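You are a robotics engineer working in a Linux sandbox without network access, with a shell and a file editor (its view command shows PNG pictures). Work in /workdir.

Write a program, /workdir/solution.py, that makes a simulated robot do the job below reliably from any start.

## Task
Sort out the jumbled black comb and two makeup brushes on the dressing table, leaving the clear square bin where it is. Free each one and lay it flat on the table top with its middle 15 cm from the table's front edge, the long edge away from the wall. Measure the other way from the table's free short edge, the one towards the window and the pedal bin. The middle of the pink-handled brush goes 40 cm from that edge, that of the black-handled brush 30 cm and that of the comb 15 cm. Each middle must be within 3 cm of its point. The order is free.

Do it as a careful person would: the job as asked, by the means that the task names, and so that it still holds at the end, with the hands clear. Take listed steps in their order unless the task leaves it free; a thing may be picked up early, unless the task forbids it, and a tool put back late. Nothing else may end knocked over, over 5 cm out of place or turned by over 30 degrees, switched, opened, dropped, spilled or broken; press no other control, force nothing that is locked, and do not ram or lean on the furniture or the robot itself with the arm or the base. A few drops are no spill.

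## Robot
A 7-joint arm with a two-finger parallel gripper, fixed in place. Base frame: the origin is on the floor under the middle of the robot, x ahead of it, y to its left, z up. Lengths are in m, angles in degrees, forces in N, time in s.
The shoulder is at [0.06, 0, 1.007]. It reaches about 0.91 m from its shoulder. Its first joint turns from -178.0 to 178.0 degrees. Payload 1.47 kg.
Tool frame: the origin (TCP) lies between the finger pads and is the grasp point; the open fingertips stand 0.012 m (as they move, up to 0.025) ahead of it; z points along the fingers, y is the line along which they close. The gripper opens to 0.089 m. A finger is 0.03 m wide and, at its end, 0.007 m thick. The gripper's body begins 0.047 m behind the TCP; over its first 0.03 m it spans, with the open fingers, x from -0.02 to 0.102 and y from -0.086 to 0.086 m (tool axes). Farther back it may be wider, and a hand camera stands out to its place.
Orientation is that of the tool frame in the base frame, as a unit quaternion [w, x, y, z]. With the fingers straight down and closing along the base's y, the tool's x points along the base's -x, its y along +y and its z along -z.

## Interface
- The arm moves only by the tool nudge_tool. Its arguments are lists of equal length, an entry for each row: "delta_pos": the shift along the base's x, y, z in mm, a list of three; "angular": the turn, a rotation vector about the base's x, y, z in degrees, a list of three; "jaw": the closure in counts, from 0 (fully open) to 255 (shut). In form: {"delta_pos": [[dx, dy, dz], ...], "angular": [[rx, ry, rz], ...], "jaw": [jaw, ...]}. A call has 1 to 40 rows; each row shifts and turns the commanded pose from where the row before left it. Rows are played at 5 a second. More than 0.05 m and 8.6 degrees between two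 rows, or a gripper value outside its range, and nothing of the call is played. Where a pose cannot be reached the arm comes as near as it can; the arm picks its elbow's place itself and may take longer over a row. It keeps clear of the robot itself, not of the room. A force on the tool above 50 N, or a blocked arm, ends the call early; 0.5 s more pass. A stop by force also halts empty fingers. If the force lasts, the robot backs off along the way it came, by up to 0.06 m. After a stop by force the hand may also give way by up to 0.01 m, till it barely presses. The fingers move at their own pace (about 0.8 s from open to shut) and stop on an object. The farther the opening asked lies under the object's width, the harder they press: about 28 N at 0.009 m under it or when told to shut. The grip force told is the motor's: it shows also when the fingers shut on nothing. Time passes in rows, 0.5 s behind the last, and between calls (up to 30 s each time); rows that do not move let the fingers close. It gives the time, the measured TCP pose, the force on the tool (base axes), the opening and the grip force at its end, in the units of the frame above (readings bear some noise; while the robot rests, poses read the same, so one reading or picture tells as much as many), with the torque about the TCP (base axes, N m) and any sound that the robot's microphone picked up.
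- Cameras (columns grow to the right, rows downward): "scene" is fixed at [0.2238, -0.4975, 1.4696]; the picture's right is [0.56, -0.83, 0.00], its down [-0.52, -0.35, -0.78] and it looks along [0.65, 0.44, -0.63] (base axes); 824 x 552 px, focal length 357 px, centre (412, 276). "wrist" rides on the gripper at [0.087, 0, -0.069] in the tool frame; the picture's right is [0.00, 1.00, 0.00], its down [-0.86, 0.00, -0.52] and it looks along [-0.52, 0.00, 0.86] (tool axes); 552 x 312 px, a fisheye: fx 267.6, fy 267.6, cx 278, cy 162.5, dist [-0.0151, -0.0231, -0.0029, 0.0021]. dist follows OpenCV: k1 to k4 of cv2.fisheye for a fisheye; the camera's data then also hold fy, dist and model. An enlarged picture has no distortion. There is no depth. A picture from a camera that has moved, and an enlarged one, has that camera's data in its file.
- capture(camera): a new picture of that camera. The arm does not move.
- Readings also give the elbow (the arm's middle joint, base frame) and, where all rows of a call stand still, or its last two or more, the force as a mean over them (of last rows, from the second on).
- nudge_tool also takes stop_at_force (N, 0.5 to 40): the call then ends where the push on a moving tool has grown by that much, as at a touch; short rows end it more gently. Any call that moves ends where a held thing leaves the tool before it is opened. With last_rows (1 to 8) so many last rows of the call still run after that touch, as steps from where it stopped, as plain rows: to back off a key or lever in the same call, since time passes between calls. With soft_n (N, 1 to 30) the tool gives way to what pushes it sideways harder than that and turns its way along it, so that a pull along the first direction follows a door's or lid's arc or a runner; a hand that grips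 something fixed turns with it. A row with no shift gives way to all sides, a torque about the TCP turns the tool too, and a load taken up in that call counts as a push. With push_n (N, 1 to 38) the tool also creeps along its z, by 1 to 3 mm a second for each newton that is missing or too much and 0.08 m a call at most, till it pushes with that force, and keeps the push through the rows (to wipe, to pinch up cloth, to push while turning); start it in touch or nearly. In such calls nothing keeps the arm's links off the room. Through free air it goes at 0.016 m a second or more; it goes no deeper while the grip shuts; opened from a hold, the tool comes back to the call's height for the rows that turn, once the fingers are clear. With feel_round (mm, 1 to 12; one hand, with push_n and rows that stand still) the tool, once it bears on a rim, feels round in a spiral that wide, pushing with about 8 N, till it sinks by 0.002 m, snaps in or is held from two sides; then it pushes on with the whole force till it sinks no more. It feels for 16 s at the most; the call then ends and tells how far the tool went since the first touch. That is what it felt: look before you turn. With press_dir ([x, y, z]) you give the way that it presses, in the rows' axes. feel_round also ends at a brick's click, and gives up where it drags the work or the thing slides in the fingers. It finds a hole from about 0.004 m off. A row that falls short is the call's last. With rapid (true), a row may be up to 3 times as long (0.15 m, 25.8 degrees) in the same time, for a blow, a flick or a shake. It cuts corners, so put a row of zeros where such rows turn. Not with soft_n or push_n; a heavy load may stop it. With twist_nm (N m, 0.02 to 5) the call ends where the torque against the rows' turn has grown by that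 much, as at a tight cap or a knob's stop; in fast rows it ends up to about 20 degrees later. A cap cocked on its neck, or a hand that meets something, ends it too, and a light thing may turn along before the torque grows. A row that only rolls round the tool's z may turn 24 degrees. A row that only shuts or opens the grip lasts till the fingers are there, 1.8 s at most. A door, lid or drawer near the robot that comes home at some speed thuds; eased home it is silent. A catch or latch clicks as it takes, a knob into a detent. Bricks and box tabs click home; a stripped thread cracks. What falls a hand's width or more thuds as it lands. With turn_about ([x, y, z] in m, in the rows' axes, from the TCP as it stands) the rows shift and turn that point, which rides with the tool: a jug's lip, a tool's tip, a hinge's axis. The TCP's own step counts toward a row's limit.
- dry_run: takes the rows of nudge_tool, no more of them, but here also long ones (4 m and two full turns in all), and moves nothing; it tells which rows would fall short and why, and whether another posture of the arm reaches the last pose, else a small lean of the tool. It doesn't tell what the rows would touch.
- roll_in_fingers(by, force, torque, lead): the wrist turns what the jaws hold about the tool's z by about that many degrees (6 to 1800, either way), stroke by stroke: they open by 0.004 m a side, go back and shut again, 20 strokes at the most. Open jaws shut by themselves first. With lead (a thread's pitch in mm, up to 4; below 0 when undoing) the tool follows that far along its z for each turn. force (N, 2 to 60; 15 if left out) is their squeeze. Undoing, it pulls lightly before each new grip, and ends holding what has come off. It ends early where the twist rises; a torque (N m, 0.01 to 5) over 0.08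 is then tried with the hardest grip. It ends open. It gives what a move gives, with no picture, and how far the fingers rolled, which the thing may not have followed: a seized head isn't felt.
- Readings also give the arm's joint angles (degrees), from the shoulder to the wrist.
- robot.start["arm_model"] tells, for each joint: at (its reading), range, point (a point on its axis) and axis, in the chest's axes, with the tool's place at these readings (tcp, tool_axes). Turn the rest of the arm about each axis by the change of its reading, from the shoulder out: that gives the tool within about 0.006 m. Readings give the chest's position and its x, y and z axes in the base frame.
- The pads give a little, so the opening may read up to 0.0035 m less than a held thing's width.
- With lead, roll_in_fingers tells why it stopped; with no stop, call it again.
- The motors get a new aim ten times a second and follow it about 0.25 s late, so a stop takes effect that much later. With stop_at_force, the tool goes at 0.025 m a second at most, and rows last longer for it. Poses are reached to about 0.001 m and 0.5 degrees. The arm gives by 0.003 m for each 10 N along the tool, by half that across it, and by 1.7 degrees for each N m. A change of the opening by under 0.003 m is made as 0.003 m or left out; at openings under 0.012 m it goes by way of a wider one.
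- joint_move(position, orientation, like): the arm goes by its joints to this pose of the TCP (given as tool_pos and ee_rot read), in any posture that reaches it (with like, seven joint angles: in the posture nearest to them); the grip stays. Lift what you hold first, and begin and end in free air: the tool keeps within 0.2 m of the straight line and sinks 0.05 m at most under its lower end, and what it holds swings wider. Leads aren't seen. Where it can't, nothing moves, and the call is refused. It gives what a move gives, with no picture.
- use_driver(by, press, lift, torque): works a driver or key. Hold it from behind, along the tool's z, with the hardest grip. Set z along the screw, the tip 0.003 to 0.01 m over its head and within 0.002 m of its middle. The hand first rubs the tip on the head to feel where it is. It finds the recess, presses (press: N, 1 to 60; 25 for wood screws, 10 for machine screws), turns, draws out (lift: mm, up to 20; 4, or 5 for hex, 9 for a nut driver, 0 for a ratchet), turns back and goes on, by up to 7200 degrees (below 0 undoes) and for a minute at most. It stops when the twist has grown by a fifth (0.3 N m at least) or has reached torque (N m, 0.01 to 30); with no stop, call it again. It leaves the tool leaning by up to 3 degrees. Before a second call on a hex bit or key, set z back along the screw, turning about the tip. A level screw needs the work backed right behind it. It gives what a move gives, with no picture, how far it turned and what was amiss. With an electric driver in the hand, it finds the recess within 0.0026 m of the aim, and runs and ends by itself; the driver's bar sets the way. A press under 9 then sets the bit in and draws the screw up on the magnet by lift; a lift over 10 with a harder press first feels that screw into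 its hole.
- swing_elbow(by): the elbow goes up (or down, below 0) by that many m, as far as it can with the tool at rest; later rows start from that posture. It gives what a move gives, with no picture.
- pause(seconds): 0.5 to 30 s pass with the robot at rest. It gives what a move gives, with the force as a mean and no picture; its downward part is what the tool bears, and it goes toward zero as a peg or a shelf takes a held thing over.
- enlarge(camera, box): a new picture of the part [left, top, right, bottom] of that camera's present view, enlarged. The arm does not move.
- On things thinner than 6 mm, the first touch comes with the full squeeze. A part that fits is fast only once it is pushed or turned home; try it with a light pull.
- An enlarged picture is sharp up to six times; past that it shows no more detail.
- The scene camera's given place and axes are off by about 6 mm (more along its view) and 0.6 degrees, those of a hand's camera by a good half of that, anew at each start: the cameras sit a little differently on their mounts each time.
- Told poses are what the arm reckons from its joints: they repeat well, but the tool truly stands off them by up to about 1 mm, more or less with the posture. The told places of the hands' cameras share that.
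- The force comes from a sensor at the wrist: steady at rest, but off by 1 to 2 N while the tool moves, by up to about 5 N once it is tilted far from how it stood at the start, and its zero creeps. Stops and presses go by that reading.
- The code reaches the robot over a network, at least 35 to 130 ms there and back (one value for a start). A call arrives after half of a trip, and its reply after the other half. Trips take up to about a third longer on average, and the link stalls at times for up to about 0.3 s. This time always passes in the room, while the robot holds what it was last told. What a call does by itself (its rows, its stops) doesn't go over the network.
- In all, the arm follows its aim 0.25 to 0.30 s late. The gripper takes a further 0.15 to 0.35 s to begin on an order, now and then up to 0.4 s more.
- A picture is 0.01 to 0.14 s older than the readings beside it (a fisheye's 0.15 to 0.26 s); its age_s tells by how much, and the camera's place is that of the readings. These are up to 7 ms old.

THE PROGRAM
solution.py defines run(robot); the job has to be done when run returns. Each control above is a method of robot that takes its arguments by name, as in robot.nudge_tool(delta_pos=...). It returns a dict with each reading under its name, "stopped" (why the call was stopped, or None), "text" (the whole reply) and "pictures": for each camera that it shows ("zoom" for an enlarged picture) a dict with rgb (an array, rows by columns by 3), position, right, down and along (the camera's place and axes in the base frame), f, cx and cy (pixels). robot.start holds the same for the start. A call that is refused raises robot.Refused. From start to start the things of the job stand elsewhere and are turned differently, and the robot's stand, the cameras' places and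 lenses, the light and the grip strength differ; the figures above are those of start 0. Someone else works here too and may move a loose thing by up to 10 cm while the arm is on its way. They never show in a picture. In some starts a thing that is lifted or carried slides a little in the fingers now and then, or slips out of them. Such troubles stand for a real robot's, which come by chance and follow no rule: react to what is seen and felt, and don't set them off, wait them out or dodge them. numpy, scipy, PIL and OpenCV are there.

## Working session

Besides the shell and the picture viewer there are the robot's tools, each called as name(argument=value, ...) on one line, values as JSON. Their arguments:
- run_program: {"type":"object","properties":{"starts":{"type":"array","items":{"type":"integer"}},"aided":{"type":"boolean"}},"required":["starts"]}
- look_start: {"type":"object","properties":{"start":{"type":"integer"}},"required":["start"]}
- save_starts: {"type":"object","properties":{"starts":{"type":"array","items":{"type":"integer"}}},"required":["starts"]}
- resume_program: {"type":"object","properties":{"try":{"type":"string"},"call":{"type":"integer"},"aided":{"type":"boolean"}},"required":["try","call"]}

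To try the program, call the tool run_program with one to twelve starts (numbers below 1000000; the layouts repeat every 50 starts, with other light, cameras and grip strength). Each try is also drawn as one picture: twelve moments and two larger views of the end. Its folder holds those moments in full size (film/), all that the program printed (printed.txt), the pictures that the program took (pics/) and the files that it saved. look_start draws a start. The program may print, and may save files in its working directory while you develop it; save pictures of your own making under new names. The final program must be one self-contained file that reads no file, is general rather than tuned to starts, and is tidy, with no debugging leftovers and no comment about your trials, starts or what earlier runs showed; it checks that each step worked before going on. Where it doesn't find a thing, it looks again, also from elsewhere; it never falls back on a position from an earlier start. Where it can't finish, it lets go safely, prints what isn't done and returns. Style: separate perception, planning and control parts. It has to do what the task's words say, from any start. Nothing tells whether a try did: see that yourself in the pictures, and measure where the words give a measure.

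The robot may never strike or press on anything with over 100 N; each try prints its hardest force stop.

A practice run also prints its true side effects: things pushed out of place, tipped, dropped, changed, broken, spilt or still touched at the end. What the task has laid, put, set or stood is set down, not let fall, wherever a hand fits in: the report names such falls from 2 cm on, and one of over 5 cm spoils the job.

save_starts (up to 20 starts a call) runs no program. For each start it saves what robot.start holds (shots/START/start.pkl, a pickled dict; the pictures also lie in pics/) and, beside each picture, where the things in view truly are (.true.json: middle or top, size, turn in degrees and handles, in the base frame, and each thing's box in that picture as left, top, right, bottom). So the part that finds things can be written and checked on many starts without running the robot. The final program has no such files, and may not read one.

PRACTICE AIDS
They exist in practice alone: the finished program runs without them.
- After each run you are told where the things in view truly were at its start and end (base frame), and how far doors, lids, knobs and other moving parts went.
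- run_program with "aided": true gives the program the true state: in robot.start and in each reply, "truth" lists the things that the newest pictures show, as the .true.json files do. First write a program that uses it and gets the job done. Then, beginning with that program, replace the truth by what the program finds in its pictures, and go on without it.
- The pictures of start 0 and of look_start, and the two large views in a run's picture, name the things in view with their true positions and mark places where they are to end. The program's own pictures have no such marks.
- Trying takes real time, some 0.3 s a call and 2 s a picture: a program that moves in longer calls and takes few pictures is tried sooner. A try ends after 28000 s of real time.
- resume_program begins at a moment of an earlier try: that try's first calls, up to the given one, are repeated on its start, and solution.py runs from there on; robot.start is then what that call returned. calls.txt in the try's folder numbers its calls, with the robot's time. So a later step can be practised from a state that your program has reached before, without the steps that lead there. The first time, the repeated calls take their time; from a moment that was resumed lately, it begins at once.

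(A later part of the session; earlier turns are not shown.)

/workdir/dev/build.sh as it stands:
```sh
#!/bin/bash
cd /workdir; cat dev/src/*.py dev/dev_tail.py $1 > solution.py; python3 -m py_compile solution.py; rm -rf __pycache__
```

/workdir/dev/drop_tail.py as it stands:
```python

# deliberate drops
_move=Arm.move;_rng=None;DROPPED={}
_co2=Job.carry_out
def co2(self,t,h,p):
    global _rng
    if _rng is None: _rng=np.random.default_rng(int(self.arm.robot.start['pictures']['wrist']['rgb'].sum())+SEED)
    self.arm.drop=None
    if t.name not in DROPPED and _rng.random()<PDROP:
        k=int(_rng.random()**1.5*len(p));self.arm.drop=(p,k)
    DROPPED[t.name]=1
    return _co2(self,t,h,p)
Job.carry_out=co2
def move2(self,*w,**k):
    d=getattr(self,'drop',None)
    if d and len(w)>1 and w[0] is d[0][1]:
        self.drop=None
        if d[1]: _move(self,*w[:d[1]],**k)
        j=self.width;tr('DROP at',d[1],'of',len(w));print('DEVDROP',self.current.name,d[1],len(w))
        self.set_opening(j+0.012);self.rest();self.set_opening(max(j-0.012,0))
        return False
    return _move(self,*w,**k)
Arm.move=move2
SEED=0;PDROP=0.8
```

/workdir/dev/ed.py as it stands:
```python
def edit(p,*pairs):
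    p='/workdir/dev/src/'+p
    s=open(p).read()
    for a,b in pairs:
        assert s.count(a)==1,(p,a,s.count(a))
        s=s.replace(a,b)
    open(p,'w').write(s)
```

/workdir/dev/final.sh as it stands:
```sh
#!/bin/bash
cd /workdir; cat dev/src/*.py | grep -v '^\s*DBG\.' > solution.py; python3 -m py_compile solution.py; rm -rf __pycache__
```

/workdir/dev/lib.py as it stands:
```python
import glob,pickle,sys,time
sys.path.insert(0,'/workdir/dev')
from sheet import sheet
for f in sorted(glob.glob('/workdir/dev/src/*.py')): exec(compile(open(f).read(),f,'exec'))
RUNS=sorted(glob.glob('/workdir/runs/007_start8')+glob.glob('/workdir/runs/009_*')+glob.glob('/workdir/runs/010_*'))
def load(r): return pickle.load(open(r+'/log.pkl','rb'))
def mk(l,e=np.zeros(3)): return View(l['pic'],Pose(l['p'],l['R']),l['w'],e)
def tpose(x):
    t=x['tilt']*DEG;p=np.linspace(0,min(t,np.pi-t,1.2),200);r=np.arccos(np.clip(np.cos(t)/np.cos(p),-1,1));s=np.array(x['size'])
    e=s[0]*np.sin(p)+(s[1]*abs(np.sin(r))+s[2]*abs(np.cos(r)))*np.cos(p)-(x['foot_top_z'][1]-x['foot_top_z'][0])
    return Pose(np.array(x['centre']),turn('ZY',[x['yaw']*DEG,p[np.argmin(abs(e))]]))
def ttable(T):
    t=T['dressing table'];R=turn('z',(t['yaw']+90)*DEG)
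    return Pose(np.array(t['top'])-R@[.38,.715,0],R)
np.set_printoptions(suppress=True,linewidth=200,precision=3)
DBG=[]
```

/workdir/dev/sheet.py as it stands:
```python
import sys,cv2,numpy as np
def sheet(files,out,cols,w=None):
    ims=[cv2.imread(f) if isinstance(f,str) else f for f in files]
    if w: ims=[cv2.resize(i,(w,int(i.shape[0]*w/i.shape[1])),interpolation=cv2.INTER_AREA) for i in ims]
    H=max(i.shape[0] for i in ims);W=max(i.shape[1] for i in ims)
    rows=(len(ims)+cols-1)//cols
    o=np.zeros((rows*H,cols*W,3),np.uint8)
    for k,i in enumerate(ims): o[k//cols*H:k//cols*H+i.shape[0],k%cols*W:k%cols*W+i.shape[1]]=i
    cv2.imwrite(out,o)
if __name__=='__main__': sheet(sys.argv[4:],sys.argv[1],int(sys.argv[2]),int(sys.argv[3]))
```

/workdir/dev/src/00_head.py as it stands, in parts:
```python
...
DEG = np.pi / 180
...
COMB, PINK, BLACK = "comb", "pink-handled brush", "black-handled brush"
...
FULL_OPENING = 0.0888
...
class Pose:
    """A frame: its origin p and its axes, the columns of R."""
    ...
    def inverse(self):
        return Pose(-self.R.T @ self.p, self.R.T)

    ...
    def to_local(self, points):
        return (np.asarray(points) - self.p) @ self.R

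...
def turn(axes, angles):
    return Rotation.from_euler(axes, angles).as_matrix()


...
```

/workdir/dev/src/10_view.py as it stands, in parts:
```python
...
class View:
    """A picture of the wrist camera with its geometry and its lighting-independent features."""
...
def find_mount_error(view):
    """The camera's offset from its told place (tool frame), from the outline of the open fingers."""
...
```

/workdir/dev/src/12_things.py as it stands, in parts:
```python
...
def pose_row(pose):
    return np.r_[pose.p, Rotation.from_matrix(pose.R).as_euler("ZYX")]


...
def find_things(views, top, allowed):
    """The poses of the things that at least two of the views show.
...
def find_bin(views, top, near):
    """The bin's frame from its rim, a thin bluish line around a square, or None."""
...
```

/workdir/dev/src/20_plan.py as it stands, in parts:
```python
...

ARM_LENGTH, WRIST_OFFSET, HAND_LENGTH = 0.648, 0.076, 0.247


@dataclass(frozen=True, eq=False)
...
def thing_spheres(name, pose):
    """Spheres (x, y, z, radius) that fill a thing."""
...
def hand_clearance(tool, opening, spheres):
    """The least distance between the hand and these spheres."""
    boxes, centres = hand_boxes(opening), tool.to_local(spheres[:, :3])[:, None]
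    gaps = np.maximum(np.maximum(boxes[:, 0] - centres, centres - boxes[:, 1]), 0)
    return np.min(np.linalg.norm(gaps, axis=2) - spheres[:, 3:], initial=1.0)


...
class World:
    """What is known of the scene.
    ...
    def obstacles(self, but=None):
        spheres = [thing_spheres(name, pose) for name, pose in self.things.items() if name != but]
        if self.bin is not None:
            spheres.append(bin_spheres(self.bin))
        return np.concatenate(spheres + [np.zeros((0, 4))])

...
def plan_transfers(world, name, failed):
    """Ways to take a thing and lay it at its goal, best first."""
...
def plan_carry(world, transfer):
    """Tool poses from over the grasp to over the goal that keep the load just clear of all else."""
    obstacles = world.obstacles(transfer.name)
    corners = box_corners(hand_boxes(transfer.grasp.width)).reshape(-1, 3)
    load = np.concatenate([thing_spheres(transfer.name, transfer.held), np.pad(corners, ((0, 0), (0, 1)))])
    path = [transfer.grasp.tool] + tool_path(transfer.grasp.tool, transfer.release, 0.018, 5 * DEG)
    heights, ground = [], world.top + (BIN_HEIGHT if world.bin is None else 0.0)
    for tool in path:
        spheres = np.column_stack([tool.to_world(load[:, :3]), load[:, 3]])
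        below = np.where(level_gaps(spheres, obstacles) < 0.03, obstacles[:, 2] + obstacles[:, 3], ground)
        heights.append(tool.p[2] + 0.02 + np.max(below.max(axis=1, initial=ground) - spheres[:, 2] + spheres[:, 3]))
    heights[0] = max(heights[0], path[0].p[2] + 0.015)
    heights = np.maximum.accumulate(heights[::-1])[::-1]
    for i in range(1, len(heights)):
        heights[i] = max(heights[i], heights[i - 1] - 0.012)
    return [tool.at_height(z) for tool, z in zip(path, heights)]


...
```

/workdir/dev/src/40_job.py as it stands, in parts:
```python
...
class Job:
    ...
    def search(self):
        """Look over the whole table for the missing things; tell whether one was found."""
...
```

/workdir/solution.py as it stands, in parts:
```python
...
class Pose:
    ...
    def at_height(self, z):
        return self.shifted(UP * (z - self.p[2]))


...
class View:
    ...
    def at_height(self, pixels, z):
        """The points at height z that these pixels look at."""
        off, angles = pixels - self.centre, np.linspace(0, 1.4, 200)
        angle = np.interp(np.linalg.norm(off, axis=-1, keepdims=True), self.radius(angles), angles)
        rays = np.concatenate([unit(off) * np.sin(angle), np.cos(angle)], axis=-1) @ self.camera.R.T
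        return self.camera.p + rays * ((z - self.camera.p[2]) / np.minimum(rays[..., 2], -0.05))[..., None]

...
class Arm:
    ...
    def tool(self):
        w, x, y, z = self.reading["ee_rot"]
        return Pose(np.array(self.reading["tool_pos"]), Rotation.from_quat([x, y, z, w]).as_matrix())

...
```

View /workdir/dev/s48b.png

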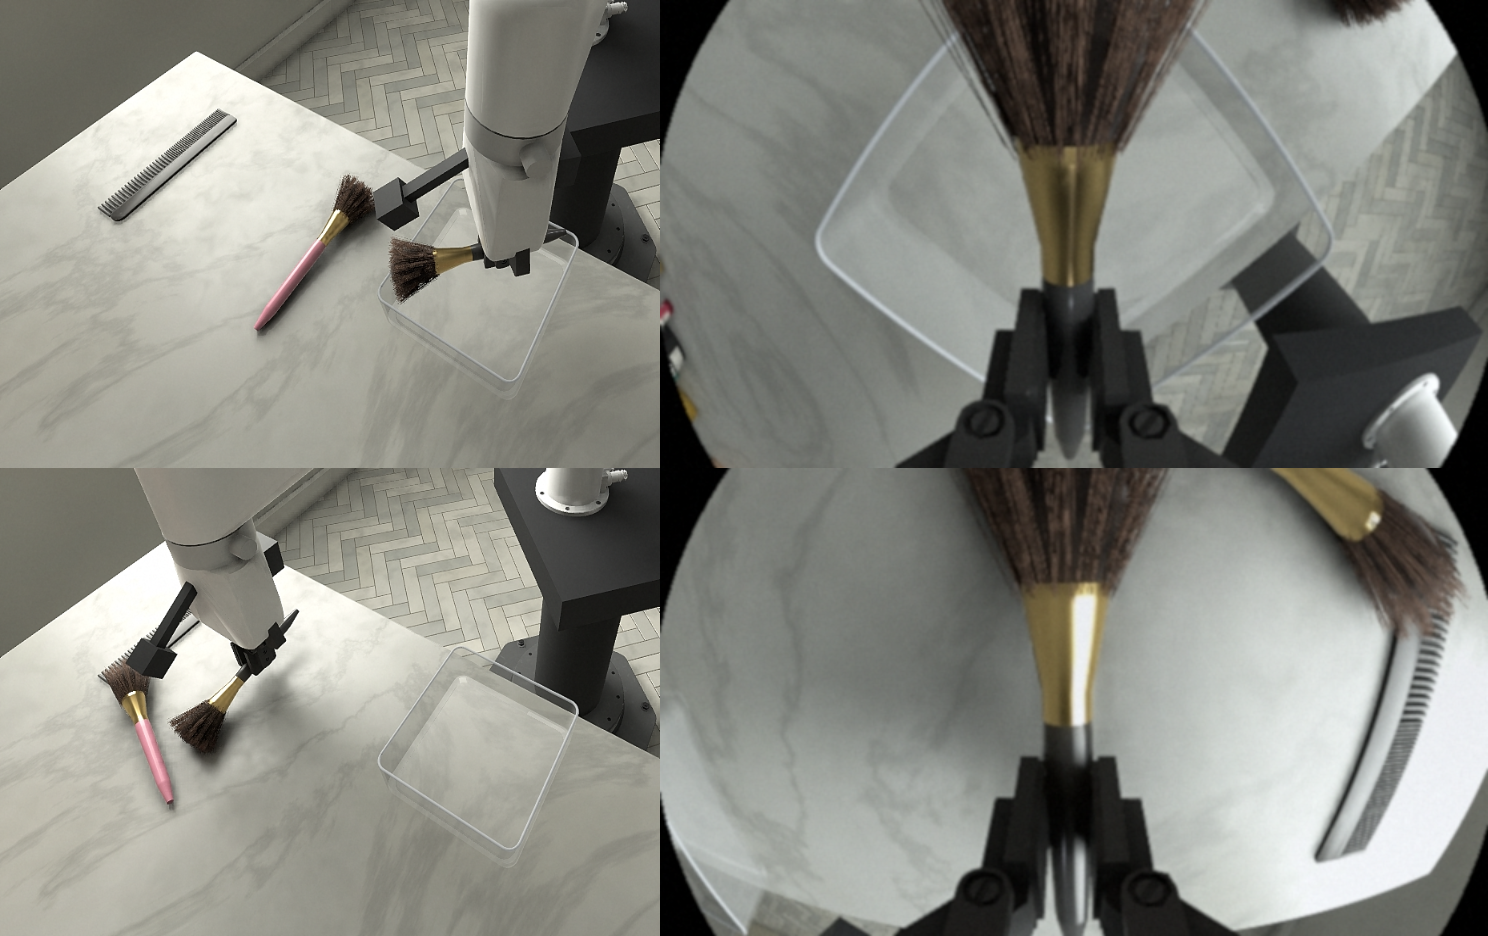

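```bash
cd /workdir && cat runs/021_start48/pics/107_zoom.json | head -c 900; echo; cat > dev/t14.py <<'EOF'
exec(open('dev/lib.py').read())
import json
from PIL import Image
l0=load('runs/018_start101')[0];v0=mk(l0);REL=v0.camera.inverse()@v0.tool
def pv(f,e=np.zeros(3),w=FULL_OPENING):
    j=json.load(open(f+'.json'));j=j.get('camera',j) if isinstance(j.get('camera'),dict) else j;j['rgb']=np.asarray(Image.open(f+'.png').convert('RGB'))
    c=Pose(np.array(j['position']),np.column_stack([j['right'],j['down'],j['along']]))
    return View(j,c@REL,w,e)
if __name__=='__main__':
  d='runs/021_start48/pics/'
  e=np.median([find_mount_error(pv(d+'%03d_wrist'%i)) for i in (5,8,12,15)],axis=0)
  V=[pv(d+'%03d_zoom'%i,e) for i in (107,111,114)];c=np.array([.33,.4,.79])
  F=find_things(V,.759,lambda p:np.linalg.norm((p-c)[...,:2],axis=-1)<.2)
  for x in DBG: print(x[0],x[1] and pose_row(x[1]),x[2])
  R=turn('z',45*DEG);w=World(Pose(np.array([.431,.7,.759])-R@[.38,.719,0],R),{PINK:Pose(np.array([.496,.316,.77]),turn('ZY',[-135*DEG,-3.5*DEG])),COMB:Pose(np.array([.672,.137,.761]),R)},find_bin(V,.759,c))
  w.things.update(F);t=plan_transfers(w,BLACK,[])[0];P=thing_spheres(PINK,Pose(np.array([.496,.316,.771]),turn('ZY',[-133*DEG,-3.5*DEG])))
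  for q in plan_carry(w,t):
    S=thing_spheres(BLACK,q@t.held);g=(np.linalg.norm(S[:,None,:3]-P[:,:3],axis=2)-S[:,3:]-P[:,3]).min()
    print(w.table.to_local(q.p),'load gap %.3f hand gap %.3f'%(g,hand_clearance(q,.014,P)))
EOF
python3 dev/t14.py
```

```text
{"position": [0.3983, 0.3178, 1.0469], "right": [0.2451, -0.9006, -0.3589], "down": [-0.9376, -0.3144, 0.1485], "along": [-0.2465, 0.3002, -0.9215], "f": 341.1, "cx": 280.9, "cy": 291.9, "age_s": 0.205}
black-handled brush [ 0.329  0.402  0.775 -0.002 -0.061 -0.   ] [0.805 0.673 0.811]
pink-handled brush [ 0.497  0.315  0.766 -2.343 -0.057  0.   ] [0.885 0.892 0.998]
comb [ 0.492  0.332  0.767 -2.697  0.009 -0.051] [0.099 0.144 0.114]
[0.108 0.569 0.106] load gap 0.123 hand gap 0.147
[0.112 0.552 0.106] load gap 0.113 hand gap 0.132
[0.115 0.535 0.106] load gap 0.102 hand gap 0.118
[0.119 0.519 0.106] load gap 0.092 hand gap 0.104
[0.122 0.502 0.106] load gap 0.082 hand gap 0.091
[0.126 0.485 0.106] load gap 0.074 hand gap 0.080
[0.13  0.468 0.103] load gap 0.065 hand gap 0.069
[0.133 0.451 0.103] load gap 0.060 hand gap 0.062
[0.137 0.435 0.103] load gap 0.055 hand gap 0.054
[0.14  0.418 0.091] load gap 0.040 hand gap 0.039
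[0.144 0.401 0.08 ] load gap 0.024 hand gap 0.030
[0.148 0.384 0.08 ] load gap 0.020 hand gap 0.034
[0.151 0.367 0.08 ] load gap 0.023 hand gap 0.038
[0.155 0.35  0.08 ] load gap 0.033 hand gap 0.047
[0.158 0.334 0.068] load gap 0.043 hand gap 0.054
[0.162 0.317 0.056] load gap 0.058 hand gap 0.065
[0.165 0.3   0.052] load gap 0.078 hand gap 0.079
```

```bash
cd /workdir && python3 - <<'EOF'
import glob,re
n=0
for f in sorted(glob.glob('runs/01[1-8]*/trace.txt')):
    L=open(f).read().split('\n')
    for i,l in enumerate(L):
        if l.startswith('TRANSFER'):
            rz=float(re.search(r'rel z ([\d.]+)',l).group(1));ev=[];on=False
            for m in L[i+1:i+16]:
                if m.startswith(('TRANSFER','DROP','view')): break
                if "'step': 0.003" in m: on=True
                if 'held thing left' in m: print(f[5:-10],l.split()[1],'SLIP at +%.0f mm'%(1e3*(float(re.search(r' z ([\d.]+)',m).group(1))-rz)),'lift' if '12}' in m else '')
                if on and m.startswith('move') and 'stop_at' in m: ev.append('%.0f/%s'%(1e3*(float(re.search(r' z ([\d.]+)',m).group(1))-rz),re.search(r', ([-\d.]+)\] ',m).group(1)))
            if ev:
                n+=1
                if len(ev)>2 or float(ev[0].split('/')[1])>1.0: print(f[5:-10],l.split()[1],ev)
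print(n)
EOF
grep -l "lie flat" -r runs/*/printed.txt runs/*/*.txt 2>/dev/null | head
```

```text
015_start10 black-handled ['10/-0.3', '5/0.7', '2/4.0']
015_start10 comb SLIP at +51 mm lift
015_start10 comb SLIP at +49 mm 
015_start10 comb SLIP at +19 mm 
015_start21 comb ['9/0.3', '6/0.8', '6/0.5']
016_start103 black-handled ['10/-0.5', '10/0.0', '9/0.4']
016_start104 black-handled SLIP at +33 mm lift
016_start104 black-handled ['15/3.8', '15/0.8', '15/1.4']
017_start117 comb SLIP at +20 mm 
017_start117 black-handled SLIP at +51 mm 
018_start121 comb SLIP at +19 mm 
018_start121 pink-handled ['11/-0.8', '8/0.4', '4/3.7']
98
runs/013_start56/printed.txt
runs/013_start56/printed.txt
```

```bash
cd /workdir && cat > /tmp/e5.py <<'EOF'
import sys; sys.path.insert(0,'/workdir/dev')
from ed import edit
edit('20_plan.py',
('''ARM_LENGTH, WRIST_OFFSET, HAND_LENGTH = 0.648, 0.076, 0.247
''','''ARM_LENGTH, WRIST_OFFSET, HAND_LENGTH = 0.648, 0.076, 0.247
TIPPING = 15 * DEG  # how far a held thing may tip between the pads
'''),
('''    """Tool poses from over the grasp to over the goal that keep the load just clear of all else."""
''','''    """Tool poses from over the grasp to over the goal that keep the load clear of all else, even if it tips."""
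'''),
('''    load = np.concatenate([thing_spheres(transfer.name, transfer.held), np.pad(corners, ((0, 0), (0, 1)))])
''','''    thing = thing_spheres(transfer.name, transfer.held)
    load = np.concatenate([thing, np.pad(corners, ((0, 0), (0, 1)))])
    sag = np.pad(np.sin(TIPPING) * np.abs(thing[:, :1]), ((0, len(corners)), (0, 0)))
'''),
('''obstacles[:, 2] + obstacles[:, 3], ground)
''','''obstacles[:, 2] + obstacles[:, 3] + sag, ground)
'''))
EOF
python3 /tmp/e5.py; python3 dev/t14.py | tail -17; cat > dev/drop2_tail.py <<'EOF'

EOF
sed 's/k=int(_rng.random()\*\*1.5\*len(p))/k=int((.15+.4*_rng.random())*len(p))/; s/PDROP=0.8/PDROP=1/' dev/drop_tail.py > dev/drop2_tail.py; dev/build.sh dev/drop2_tail.py
```

```text
[0.108 0.569 0.127] load gap 0.135 hand gap 0.157
[0.112 0.552 0.127] load gap 0.126 hand gap 0.143
[0.115 0.535 0.127] load gap 0.117 hand gap 0.130
[0.119 0.519 0.127] load gap 0.108 hand gap 0.117
[0.122 0.502 0.127] load gap 0.099 hand gap 0.106
[0.126 0.485 0.127] load gap 0.092 hand gap 0.096
[0.13  0.468 0.127] load gap 0.087 hand gap 0.088
[0.133 0.451 0.127] load gap 0.083 hand gap 0.082
[0.137 0.435 0.127] load gap 0.079 hand gap 0.077
[0.14  0.418 0.115] load gap 0.063 hand gap 0.062
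[0.144 0.401 0.104] load gap 0.047 hand gap 0.052
[0.148 0.384 0.104] load gap 0.043 hand gap 0.055
[0.151 0.367 0.104] load gap 0.045 hand gap 0.058
[0.155 0.35  0.104] load gap 0.053 hand gap 0.065
[0.158 0.334 0.092] load gap 0.056 hand gap 0.067
[0.162 0.317 0.08 ] load gap 0.066 hand gap 0.073
[0.165 0.3   0.068] load gap 0.081 hand gap 0.085
```

run_program(starts=[56,98,83,93])

```text
start 56: the program ran to its end; ended at 358 s after 220 calls; force stops 0; side effects: none; picture: runs/024_start56/film.png
truly, at the start (base frame, m): comb middle [0.511, 0.568, 0.816], turned 35.0 degrees; makeup brush middle [0.498, 0.573, 0.792], turned -89.0 degrees; makeup brush middle [0.504, 0.575, 0.779], turned 0.0 degrees; lip balm stick cap middle [0.283, 0.792, 0.816], turned -25.0 degrees; lip balm stick cap middle [0.233, 0.813, 0.816], turned -45.0 degrees; lip balm stick middle [0.283, 0.792, 0.792], turned -25.0 degrees; lip balm stick middle [0.233, 0.813, 0.792], turned -45.0 degrees
truly, at the end (base frame, m): comb middle [0.674, 0.132, 0.762], turned 45.0 degrees; dressing table top [0.431, 0.7, 0.76], turned -45.0 degrees; makeup brush middle [0.497, 0.308, 0.776], turned -136.0 degrees; makeup brush middle [0.566, 0.243, 0.773], turned 41.0 degrees; beauty fridge door middle [0.869, 0.446, 0.902], turned to 0.0 degrees (shut 0.0, open 115.0); beauty fridge switch middle [0.947, 0.447, 1.041], slid to 0.012 (shut 0.0, open 0.012); square bin middle [0.504, 0.575, 0.787], turned -45.0 degrees
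truly, parts that move: kitchen scale tare button slides from 0 (shut) to 2 (open) mm: -0 at the start, -0 to -0 on the way, -0 at the end; beauty fridge door turns from 0 (shut) to 115 (open) degrees: 0 at the start, 0 to 0 on the way, 0 at the end; cleanser bottle pump slides from 0 (shut) to 12 (open) mm: -0 at the start, -0 to -0 on the way, -0 at the end; upper table drawer slides from 0 (shut) to 460 (open) mm: 0 at the start, 0 to 0 on the way, 0 at the end; beauty fridge switch slides from 0 (shut) to 12 (open) mm: 12 at the start, 12 to 12 on the way, 12 at the end
DEVDROP comb 7 26
The comb slipped out of the fingers; looking for it.
DEVDROP pink-handled brush 3 16
The pink-handled brush slipped out of the fingers; looking for it.
DEVDROP black-handled brush 7 19
The black-handled brush slipped out of the fingers; looking for it.
The comb and both brushes lie at their places.

start 98: the program ran to its end; ended at 356 s after 199 calls; force stops 0; side effects: none; picture: runs/024_start98/film.png
truly, at the start (base frame, m): comb middle [0.336, 0.393, 0.816], turned 35.0 degrees; dressing table top [0.431, 0.7, 0.76], turned -45.0 degrees; makeup brush middle [0.324, 0.398, 0.792], turned -89.0 degrees; makeup brush middle [0.329, 0.4, 0.779], turned 0.0 degrees; square bin middle [0.329, 0.4, 0.787], turned -45.0 degrees
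truly, at the end (base frame, m): comb middle [0.671, 0.135, 0.762], turned 45.0 degrees; dressing table top [0.431, 0.7, 0.76], turned -45.0 degrees; makeup brush middle [0.494, 0.315, 0.767], turned -133.0 degrees; makeup brush middle [0.567, 0.244, 0.776], turned 44.0 degrees; beauty fridge door middle [0.869, 0.446, 0.902], turned to 0.0 degrees (shut 0.0, open 115.0); square bin middle [0.329, 0.404, 0.787], turned -44.0 degrees; beauty fridge switch middle [0.947, 0.447, 1.041], slid to 0.012 (shut 0.0, open 0.012)
truly, parts that move: upper table drawer slides from 0 (shut) to 460 (open) mm: 0 at the start, 0 to 0 on the way, 0 at the end; beauty fridge door turns from 0 (shut) to 115 (open) degrees: 0 at the start, 0 to 0 on the way, 0 at the end; beauty fridge switch slides from 0 (shut) to 12 (open) mm: 12 at the start, 12 to 12 on the way, 12 at the end
DEVDROP comb 7 24
The comb slipped out of the fingers; looking for it.
DEVDROP pink-handled brush 2 13
The pink-handled brush slipped out of the fingers; looking for it.
DEVDROP black-handled brush 2 16
The black-handled brush slipped out of the fingers; looking for it.
The comb and both brushes lie at their places.

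start 83: the program ran to its end; ended at 359 s after 213 calls; force stops 0; side effects: none; picture: runs/024_start83/film.png
truly, at the start (base frame, m): comb middle [0.383, 0.369, 0.816], turned 35.0 degrees; dressing table top [0.502, 0.7, 0.76], turned -45.0 degrees; makeup brush middle [0.371, 0.374, 0.792], turned -89.0 degrees; makeup brush middle [0.376, 0.376, 0.779], turned 0.0 degrees; square bin middle [0.376, 0.376, 0.787], turned -45.0 degrees
truly, at the end (base frame, m): comb middle [0.741, 0.138, 0.762], turned 45.0 degrees; dressing table top [0.502, 0.7, 0.76], turned -45.0 degrees; makeup brush middle [0.567, 0.312, 0.768], turned 48.0 degrees; makeup brush middle [0.631, 0.247, 0.775], turned 43.0 degrees; beauty fridge door middle [0.94, 0.446, 0.902], turned to 0.0 degrees (shut 0.0, open 115.0); square bin middle [0.376, 0.376, 0.787], turned -45.0 degrees
truly, parts that move: beauty fridge door turns from 0 (shut) to 115 (open) degrees: 0 at the start, 0 to 0 on the way, 0 at the end; kitchen scale tare button slides from 0 (shut) to 2 (open) mm: -0 at the start, -0 to -0 on the way, -0 at the end; cleanser bottle pump slides from 0 (shut) to 12 (open) mm: -0 at the start, -0 to -0 on the way, -0 at the end
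DEVDROP comb 10 24
The comb slipped out of the fingers; looking for it.
DEVDROP pink-handled brush 4 13
The pink-handled brush slipped out of the fingers; looking for it.
DEVDROP black-handled brush 9 17
The black-handled brush slipped out of the fingers; looking for it.
The comb and both brushes lie at their places.

start 93: the program ran to its end; ended at 441 s after 270 calls; force stops 0; side effects: makeup brush doesn't lie flat; picture: runs/024_start93/film.png
truly, at the start (base frame, m): comb middle [0.319, 0.642, 0.816], turned 35.0 degrees; dressing table top [0.502, 0.771, 0.76], turned -45.0 degrees; makeup brush middle [0.307, 0.647, 0.792], turned -89.0 degrees; makeup brush middle [0.312, 0.649, 0.779], turned 0.0 degrees
truly, at the end (base frame, m): comb middle [0.743, 0.203, 0.762], turned 45.0 degrees; dressing table top [0.502, 0.771, 0.76], turned -45.0 degrees; makeup brush middle [0.572, 0.378, 0.771], turned -137.0 degrees; makeup brush middle [0.638, 0.309, 0.766], turned 45.0 degrees; beauty fridge door middle [0.94, 0.517, 0.902], turned to 0.0 degrees (shut 0.0, open 115.0)
truly, parts that move: upper table drawer slides from 0 (shut) to 460 (open) mm: 0 at the start, 0 to 0 on the way, 0 at the end; beauty fridge door turns from 0 (shut) to 115 (open) degrees: 0 at the start, 0 to 0 on the way, 0 at the end; kitchen scale tare button slides from 0 (shut) to 2 (open) mm: -0 at the start, -0 to -0 on the way, -0 at the end
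DEVDROP comb 7 35
The comb slipped out of the fingers; looking for it.
The comb slipped out of the fingers; looking for it.
DEVDROP pink-handled brush 4 22
The pink-handled brush slipped out of the fingers; looking for it.
DEVDROP black-handled brush 7 27
The black-handled brush slipped out of the fingers; looking for it.
The black-handled brush slipped out of the fingers; looking for it.
The comb and both brushes lie at their places.
```

```bash
cd /workdir && tail -6 runs/024_start93/trace.txt | cut -c1-150; python3 - <<'EOF'
import glob,cv2,numpy as np
rows=[]
for r in ('024_start93','024_start98'):
    Z=sorted(glob.glob('runs/%s/pics/*zoom.png'%r))[-3:];rows.append(np.hstack([cv2.resize(cv2.imread(z),(500,500)) for z in Z]))
cv2.imwrite('dev/s93.png',np.vstack(rows))
EOF
```

```text
view 52 t 440.9 [27.8, 26.5, -1.2, 79.5, 0.7, 56.2, -0.5]
    comb [0.744 0.207 0.7602 y-135 p-0 r3] [0.96, 0.73, 0.93]
    pink-handled brush [0.568 0.383 0.7658 y-133 p-4 r0] [0.97, 0.91, 0.9]
    black-handled brush [0.638 0.313 0.7667 y43 p-5 r0] [0.72, 0.66, 0.68]
    bin [0.522, 0.189, -0.056] 0.035
TABLE [0.745 -0.007 0.7560 y45 p0 r0] mount [0.001, -0.002, 0.0]
```

View /workdir/dev/s93.png

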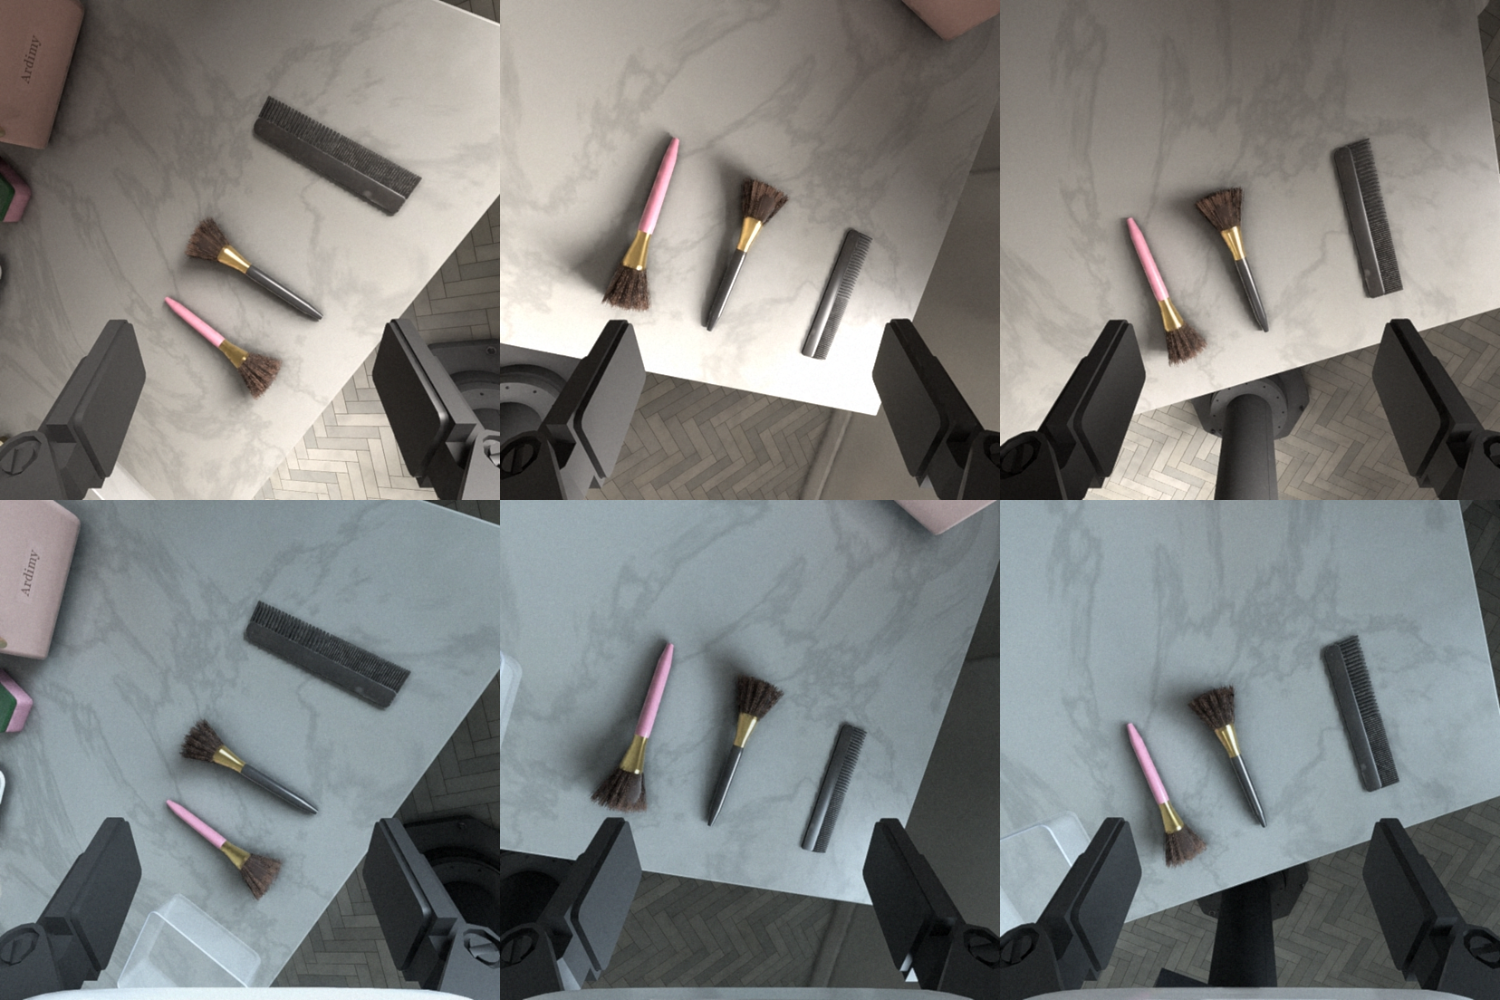

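```bash
cd /workdir && cat > /tmp/e6.py <<'EOF'
import sys; sys.path.insert(0,'/workdir/dev')
from ed import edit
edit('20_plan.py',
('''    heights = np.maximum.accumulate(heights[::-1])[::-1]
''','''    heights = np.maximum.accumulate(heights[::-1])[::-1]
    end = path[-1].at_height(heights[-1])
'''),
('''    return [tool.at_height(z) for tool, z in zip(path, heights)]
''','''    return [tool.at_height(z) for tool, z in zip(path, heights)] + [end]
'''))
EOF
python3 /tmp/e6.py; dev/final.sh; awk 'length>120' solution.py; grep -c 'DBG\|DEV' solution.py; md5sum solution.py; cp solution.py dev/final_v2.py
```

```text
0
d35213da6713c5dd27465063ac8bab9a  solution.py
```

run_program(starts=[301,308,317,321,333,335,343,348,354,370,381,395])

```text
start 301: the program ran to its end; ended at 204 s after 124 calls; force stops 0; side effects: none; picture: runs/025_start301/film.png
truly, at the start (base frame, m): comb middle [0.567, 0.624, 0.816], turned 35.0 degrees; dressing table top [0.502, 0.771, 0.76], turned -45.0 degrees; makeup brush middle [0.554, 0.629, 0.792], turned -89.0 degrees; makeup brush middle [0.56, 0.631, 0.779], turned 0.0 degrees
truly, at the end (base frame, m): comb middle [0.742, 0.204, 0.762], turned 45.0 degrees; dressing table top [0.502, 0.771, 0.76], turned -45.0 degrees; makeup brush middle [0.566, 0.386, 0.775], turned -134.0 degrees; makeup brush middle [0.637, 0.311, 0.776], turned 46.0 degrees; beauty fridge door middle [0.94, 0.517, 0.902], turned to 0.0 degrees (shut 0.0, open 115.0); beauty fridge switch middle [1.018, 0.518, 1.041], slid to 0.012 (shut 0.0, open 0.012); square bin middle [0.56, 0.632, 0.787], turned -45.0 degrees
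truly, parts that move: kitchen scale tare button slides from 0 (shut) to 2 (open) mm: -0 at the start, -0 to -0 on the way, -0 at the end; beauty fridge door turns from 0 (shut) to 115 (open) degrees: 0 at the start, 0 to 0 on the way, 0 at the end; upper table drawer slides from 0 (shut) to 460 (open) mm: 0 at the start, 0 to 0 on the way, 0 at the end; beauty fridge switch slides from 0 (shut) to 12 (open) mm: 12 at the start, 12 to 12 on the way, 12 at the end
The comb and both brushes lie at their places.

start 308: the program ran to its end; ended at 204 s after 124 calls; force stops 0; side effects: none; picture: runs/025_start308/film.png
truly, at the start (base frame, m): comb middle [0.868, 0.04, 0.816], turned -10.0 degrees; dressing table top [0.9, 0.19, 0.76], turned -90.0 degrees; makeup brush middle [0.863, 0.052, 0.792], turned -134.0 degrees; makeup brush middle [0.868, 0.05, 0.779], turned -45.0 degrees
truly, at the end (base frame, m): comb middle [0.669, -0.382, 0.762], turned 0.0 degrees; dressing table top [0.9, 0.19, 0.76], turned -90.0 degrees; makeup brush middle [0.671, -0.128, 0.775], turned -179.0 degrees; makeup brush middle [0.67, -0.233, 0.776], turned 0.0 degrees; beauty fridge door middle [1.03, -0.299, 0.902], turned to 0.0 degrees (shut 0.0, open 115.0); beauty fridge switch middle [1.086, -0.354, 1.041], slid to 0.012 (shut 0.0, open 0.012); square bin middle [0.868, 0.05, 0.787], turned -90.0 degrees
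truly, parts that move: kitchen scale tare button slides from 0 (shut) to 2 (open) mm: -0 at the start, -0 to -0 on the way, -0 at the end; beauty fridge door turns from 0 (shut) to 115 (open) degrees: 0 at the start, 0 to 0 on the way, 0 at the end; upper table drawer slides from 0 (shut) to 460 (open) mm: 0 at the start, 0 to 0 on the way, 0 at the end; beauty fridge switch slides from 0 (shut) to 12 (open) mm: 12 at the start, 12 to 12 on the way, 12 at the end
The comb and both brushes lie at their places.

start 317: the program ran to its end; ended at 200 s after 124 calls; force stops 0; side effects: none; picture: runs/025_start317/film.png
truly, at the start (base frame, m): comb middle [0.849, 0.04, 0.816], turned -10.0 degrees; dressing table top [0.9, 0.19, 0.76], turned -90.0 degrees; makeup brush middle [0.844, 0.052, 0.792], turned -134.0 degrees; makeup brush middle [0.849, 0.05, 0.779], turned -45.0 degrees
truly, at the end (base frame, m): comb middle [0.675, -0.381, 0.762], turned 0.0 degrees; dressing table top [0.9, 0.19, 0.76], turned -90.0 degrees; makeup brush middle [0.674, -0.127, 0.775], turned -179.0 degrees; makeup brush middle [0.673, -0.228, 0.776], turned 0.0 degrees; beauty fridge door middle [1.03, -0.299, 0.902], turned to 0.0 degrees (shut 0.0, open 115.0); square bin middle [0.849, 0.05, 0.787], turned -90.0 degrees
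truly, parts that move: kitchen scale tare button slides from 0 (shut) to 2 (open) mm: -0 at the start, -0 to -0 on the way, -0 at the end; beauty fridge door turns from 0 (shut) to 115 (open) degrees: 0 at the start, 0 to 0 on the way, 0 at the end; upper table drawer slides from 0 (shut) to 460 (open) mm: 0 at the start, 0 to 0 on the way, 0 at the end; cleanser bottle pump slides from 0 (shut) to 12 (open) mm: -0 at the start, -0 to -0 on the way, -0 at the end
The comb and both brushes lie at their places.

start 321: the program ran to its end; ended at 231 s after 147 calls; force stops 0; side effects: none; picture: runs/025_start321/film.png
truly, at the start (base frame, m): comb middle [0.561, 0.618, 0.816], turned 35.0 degrees; dressing table top [0.502, 0.771, 0.76], turned -45.0 degrees; makeup brush middle [0.549, 0.623, 0.792], turned -89.0 degrees; makeup brush middle [0.554, 0.625, 0.779], turned 0.0 degrees
truly, at the end (base frame, m): comb middle [0.743, 0.206, 0.762], turned 45.0 degrees; dressing table top [0.502, 0.771, 0.76], turned -45.0 degrees; makeup brush middle [0.566, 0.385, 0.775], turned -134.0 degrees; makeup brush middle [0.639, 0.31, 0.776], turned 46.0 degrees; beauty fridge door middle [0.94, 0.517, 0.902], turned to 0.0 degrees (shut 0.0, open 115.0); beauty fridge switch middle [1.018, 0.518, 1.041], slid to 0.012 (shut 0.0, open 0.012); square bin middle [0.554, 0.625, 0.787], turned -45.0 degrees
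truly, parts that move: kitchen scale tare button slides from 0 (shut) to 2 (open) mm: -0 at the start, -0 to -0 on the way, -0 at the end; beauty fridge door turns from 0 (shut) to 115 (open) degrees: 0 at the start, 0 to 0 on the way, 0 at the end; beauty fridge switch slides from 0 (shut) to 12 (open) mm: 12 at the start, 12 to 12 on the way, 12 at the end
The comb slipped out of the fingers; looking for it.
The comb and both brushes lie at their places.

start 333: the program ran to its end; ended at 209 s after 122 calls; force stops 0; side effects: none; picture: runs/025_start333/film.png
truly, at the start (base frame, m): comb middle [0.383, 0.369, 0.816], turned 35.0 degrees; dressing table top [0.502, 0.7, 0.76], turned -45.0 degrees; makeup brush middle [0.371, 0.374, 0.792], turned -89.0 degrees; makeup brush middle [0.376, 0.376, 0.779], turned 0.0 degrees; square bin middle [0.376, 0.376, 0.787], turned -45.0 degrees
truly, at the end (base frame, m): comb middle [0.744, 0.135, 0.762], turned 45.0 degrees; dressing table top [0.502, 0.7, 0.76], turned -45.0 degrees; makeup brush middle [0.567, 0.313, 0.775], turned -133.0 degrees; makeup brush middle [0.638, 0.239, 0.775], turned 47.0 degrees; beauty fridge door middle [0.94, 0.446, 0.902], turned to 0.0 degrees (shut 0.0, open 115.0); square bin middle [0.376, 0.382, 0.787], turned -45.0 degrees
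truly, parts that move: upper table drawer slides from 0 (shut) to 460 (open) mm: 0 at the start, 0 to 0 on the way, 0 at the end; beauty fridge door turns from 0 (shut) to 115 (open) degrees: 0 at the start, 0 to 0 on the way, 0 at the end
The comb and both brushes lie at their places.

start 335: the program ran to its end; ended at 205 s after 124 calls; force stops 0; side effects: none; picture: runs/025_start335/film.png
truly, at the start (base frame, m): comb middle [0.531, 0.588, 0.816], turned 35.0 degrees; dressing table top [0.466, 0.736, 0.76], turned -45.0 degrees; makeup brush middle [0.518, 0.593, 0.792], turned -89.0 degrees; makeup brush middle [0.524, 0.595, 0.779], turned 0.0 degrees
truly, at the end (base frame, m): comb middle [0.71, 0.166, 0.762], turned 45.0 degrees; dressing table top [0.466, 0.736, 0.76], turned -45.0 degrees; makeup brush middle [0.533, 0.347, 0.775], turned -134.0 degrees; makeup brush middle [0.604, 0.274, 0.776], turned 46.0 degrees; beauty fridge door middle [0.904, 0.482, 0.902], turned to 0.0 degrees (shut 0.0, open 115.0); square bin middle [0.524, 0.599, 0.787], turned -45.0 degrees
truly, parts that move: kitchen scale tare button slides from 0 (shut) to 2 (open) mm: -0 at the start, -0 to -0 on the way, -0 at the end; beauty fridge door turns from 0 (shut) to 115 (open) degrees: 0 at the start, 0 to 0 on the way, 0 at the end
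The comb and both brushes lie at their places.

start 343: the program ran to its end; ended at 209 s after 122 calls; force stops 0; side effects: none; picture: runs/025_start343/film.png
truly, at the start (base frame, m): comb middle [0.319, 0.642, 0.816], turned 35.0 degrees; dressing table top [0.502, 0.771, 0.76], turned -45.0 degrees; makeup brush middle [0.307, 0.647, 0.792], turned -89.0 degrees; makeup brush middle [0.312, 0.649, 0.779], turned 0.0 degrees
truly, at the end (base frame, m): comb middle [0.745, 0.203, 0.762], turned 43.0 degrees; dressing table top [0.502, 0.771, 0.76], turned -45.0 degrees; makeup brush middle [0.567, 0.384, 0.775], turned -133.0 degrees; makeup brush middle [0.637, 0.312, 0.776], turned 45.0 degrees; beauty fridge door middle [0.94, 0.517, 0.902], turned to 0.0 degrees (shut 0.0, open 115.0); beauty fridge switch middle [1.018, 0.518, 1.041], slid to 0.012 (shut 0.0, open 0.012)
truly, parts that move: upper table drawer slides from 0 (shut) to 460 (open) mm: 0 at the start, 0 to 0 on the way, 0 at the end; beauty fridge door turns from 0 (shut) to 115 (open) degrees: 0 at the start, 0 to 0 on the way, 0 at the end; beauty fridge switch slides from 0 (shut) to 12 (open) mm: 12 at the start, 12 to 12 on the way, 12 at the end; kitchen scale tare button slides from 0 (shut) to 2 (open) mm: -0 at the start, -0 to -0 on the way, -0 at the end
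The comb and both brushes lie at their places.

start 348: the program ran to its end; ended at 208 s after 123 calls; force stops 0; side effects: none; picture: runs/025_start348/film.png
truly, at the start (base frame, m): comb middle [0.336, 0.393, 0.816], turned 35.0 degrees; dressing table top [0.431, 0.7, 0.76], turned -45.0 degrees; makeup brush middle [0.324, 0.398, 0.792], turned -89.0 degrees; makeup brush middle [0.329, 0.4, 0.779], turned 0.0 degrees; square bin middle [0.329, 0.4, 0.787], turned -45.0 degrees
truly, at the end (base frame, m): comb middle [0.672, 0.136, 0.762], turned 45.0 degrees; dressing table top [0.431, 0.7, 0.76], turned -45.0 degrees; makeup brush middle [0.494, 0.313, 0.775], turned -133.0 degrees; makeup brush middle [0.571, 0.245, 0.776], turned 46.0 degrees; beauty fridge door middle [0.869, 0.446, 0.902], turned to 0.0 degrees (shut 0.0, open 115.0); square bin middle [0.329, 0.4, 0.787], turned -45.0 degrees
truly, parts that move: upper table drawer slides from 0 (shut) to 460 (open) mm: 0 at the start, 0 to 0 on the way, 0 at the end; beauty fridge door turns from 0 (shut) to 115 (open) degrees: 0 at the start, 0 to 0 on the way, 0 at the end
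The comb and both brushes lie at their places.

start 354: the program ran to its end; ended at 204 s after 124 calls; force stops 0; side effects: none; picture: runs/025_start354/film.png
truly, at the start (base frame, m): comb middle [0.515, 0.643, 0.816], turned 35.0 degrees; dressing table top [0.431, 0.771, 0.76], turned -45.0 degrees; makeup brush middle [0.503, 0.648, 0.792], turned -89.0 degrees; makeup brush middle [0.508, 0.65, 0.779], turned 0.0 degrees
truly, at the end (base frame, m): comb middle [0.672, 0.207, 0.762], turned 45.0 degrees; dressing table top [0.431, 0.771, 0.76], turned -45.0 degrees; makeup brush middle [0.495, 0.387, 0.775], turned -133.0 degrees; makeup brush middle [0.566, 0.317, 0.776], turned 44.0 degrees; beauty fridge door middle [0.869, 0.517, 0.902], turned to 0.0 degrees (shut 0.0, open 115.0); square bin middle [0.508, 0.65, 0.787], turned -45.0 degrees
truly, parts that move: kitchen scale tare button slides from 0 (shut) to 2 (open) mm: -0 at the start, -0 to -0 on the way, -0 at the end; beauty fridge door turns from 0 (shut) to 115 (open) degrees: 0 at the start, 0 to 0 on the way, 0 at the end; cleanser bottle pump slides from 0 (shut) to 12 (open) mm: -0 at the start, -0 to -0 on the way, -0 at the end
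The comb and both brushes lie at their places.

start 370: the program ran to its end; ended at 205 s after 122 calls; force stops 0; side effects: none; picture: runs/025_start370/film.png
truly, at the start (base frame, m): comb middle [0.865, 0.04, 0.816], turned -10.0 degrees; dressing table top [0.9, 0.19, 0.76], turned -90.0 degrees; makeup brush middle [0.86, 0.052, 0.792], turned -134.0 degrees; makeup brush middle [0.865, 0.05, 0.779], turned -45.0 degrees
truly, at the end (base frame, m): comb middle [0.669, -0.38, 0.762], turned 1.0 degrees; dressing table top [0.9, 0.19, 0.76], turned -90.0 degrees; makeup brush middle [0.671, -0.127, 0.775], turned -179.0 degrees; makeup brush middle [0.671, -0.231, 0.776], turned 1.0 degrees; beauty fridge door middle [1.03, -0.299, 0.902], turned to 0.0 degrees (shut 0.0, open 115.0); square bin middle [0.865, 0.05, 0.787], turned -90.0 degrees
truly, parts that move: kitchen scale tare button slides from 0 (shut) to 2 (open) mm: -0 at the start, -0 to -0 on the way, -0 at the end; beauty fridge door turns from 0 (shut) to 115 (open) degrees: 0 at the start, 0 to 0 on the way, 0 at the end; upper table drawer slides from 0 (shut) to 460 (open) mm: 0 at the start, 0 to 0 on the way, 0 at the end
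The comb and both brushes lie at their places.

start 381: the program ran to its end; ended at 236 s after 147 calls; force stops 0; side effects: none; picture: runs/025_start381/film.png
truly, at the start (base frame, m): comb middle [0.863, 0.04, 0.816], turned -10.0 degrees; dressing table top [0.9, 0.19, 0.76], turned -90.0 degrees; makeup brush middle [0.858, 0.052, 0.792], turned -134.0 degrees; makeup brush middle [0.863, 0.05, 0.779], turned -45.0 degrees
truly, at the end (base frame, m): comb middle [0.67, -0.382, 0.762], turned 0.0 degrees; dressing table top [0.9, 0.19, 0.76], turned -90.0 degrees; makeup brush middle [0.67, -0.13, 0.775], turned -179.0 degrees; makeup brush middle [0.671, -0.235, 0.776], turned 1.0 degrees; beauty fridge door middle [1.03, -0.299, 0.902], turned to 0.0 degrees (shut 0.0, open 115.0); beauty fridge switch middle [1.086, -0.354, 1.041], slid to 0.012 (shut 0.0, open 0.012); square bin middle [0.863, 0.05, 0.787], turned -90.0 degrees
truly, parts that move: kitchen scale tare button slides from 0 (shut) to 2 (open) mm: -0 at the start, -0 to -0 on the way, -0 at the end; beauty fridge door turns from 0 (shut) to 115 (open) degrees: 0 at the start, 0 to 0 on the way, 0 at the end; upper table drawer slides from 0 (shut) to 460 (open) mm: 0 at the start, 0 to 0 on the way, 0 at the end; beauty fridge switch slides from 0 (shut) to 12 (open) mm: 12 at the start, 12 to 12 on the way, 12 at the end; cleanser bottle pump slides from 0 (shut) to 12 (open) mm: -0 at the start, -0 to -0 on the way, -0 at the end
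The comb slipped out of the fingers; looking for it.
The comb and both brushes lie at their places.

start 395: the program ran to its end; ended at 204 s after 122 calls; force stops 0; side effects: none; picture: runs/025_start395/film.png
truly, at the start (base frame, m): comb middle [0.334, 0.39, 0.816], turned 35.0 degrees; dressing table top [0.431, 0.7, 0.76], turned -45.0 degrees; makeup brush middle [0.321, 0.395, 0.792], turned -89.0 degrees; makeup brush middle [0.327, 0.397, 0.779], turned 0.0 degrees
truly, at the end (base frame, m): comb middle [0.672, 0.138, 0.762], turned 46.0 degrees; dressing table top [0.431, 0.7, 0.76], turned -45.0 degrees; makeup brush middle [0.493, 0.315, 0.775], turned -133.0 degrees; makeup brush middle [0.564, 0.242, 0.776], turned 45.0 degrees; beauty fridge door middle [0.869, 0.446, 0.902], turned to 0.0 degrees (shut 0.0, open 115.0); square bin middle [0.327, 0.398, 0.787], turned -45.0 degrees; beauty fridge switch middle [0.947, 0.447, 1.041], slid to 0.012 (shut 0.0, open 0.012)
truly, parts that move: beauty fridge door turns from 0 (shut) to 115 (open) degrees: 0 at the start, 0 to 0 on the way, 0 at the end; beauty fridge switch slides from 0 (shut) to 12 (open) mm: 12 at the start, 12 to 12 on the way, 12 at the end; kitchen scale tare button slides from 0 (shut) to 2 (open) mm: -0 at the start, -0 to -0 on the way, -0 at the end
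The comb and both brushes lie at their places.
```

```bash
cd /workdir && python3 - <<'EOF'
import numpy as np,cv2,glob
A=np.array([(.237,-.562),(.060,-.385),(.131,-.456)]);B=np.array([(-.23,-.565),(-.23,-.315),(-.23,-.415)])
D={301:((.502,.771),(.742,.204),(.566,.386),(.637,.311)),308:((.9,.19),(.669,-.382),(.671,-.128),(.67,-.233)),317:((.9,.19),(.675,-.381),(.674,-.127),(.673,-.228)),
321:((.502,.771),(.743,.206),(.566,.385),(.639,.31)),333:((.502,.7),(.744,.135),(.567,.313),(.638,.239)),335:((.466,.736),(.71,.166),(.533,.347),(.604,.274)),
343:((.502,.771),(.745,.203),(.567,.384),(.637,.312)),348:((.431,.7),(.672,.136),(.494,.313),(.571,.245)),354:((.431,.771),(.672,.207),(.495,.387),(.566,.317)),
370:((.9,.19),(.669,-.38),(.671,-.127),(.671,-.231)),381:((.9,.19),(.67,-.382),(.67,-.13),(.671,-.235)),395:((.431,.7),(.672,.138),(.493,.315),(.564,.242))}
print({k:round(np.linalg.norm(np.array(v[1:])-v[0]-(B if v[0][0]==.9 else A),axis=1).max()*1e3,1) for k,v in D.items()})
I=[cv2.resize(cv2.imread(f)[618:982,640:],(400,228)) for f in sorted(glob.glob('runs/025_*/film.png'))]
cv2.imwrite('dev/ends.png',np.vstack([np.hstack(I[i:i+4]) for i in (0,4,8)]))
EOF
md5sum solution.py runs/025_start395/solution.py
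```

```text
{301: np.float64(5.8), 308: np.float64(8.0), 317: np.float64(7.8), 321: np.float64(7.8), 333: np.float64(7.1), 335: np.float64(10.6), 343: np.float64(8.5), 348: np.float64(9.1), 354: np.float64(4.5), 370: np.float64(6.1), 381: np.float64(10.0), 395: np.float64(4.0)}
d35213da6713c5dd27465063ac8bab9a  solution.py
d35213da6713c5dd27465063ac8bab9a  runs/025_start395/solution.py
```

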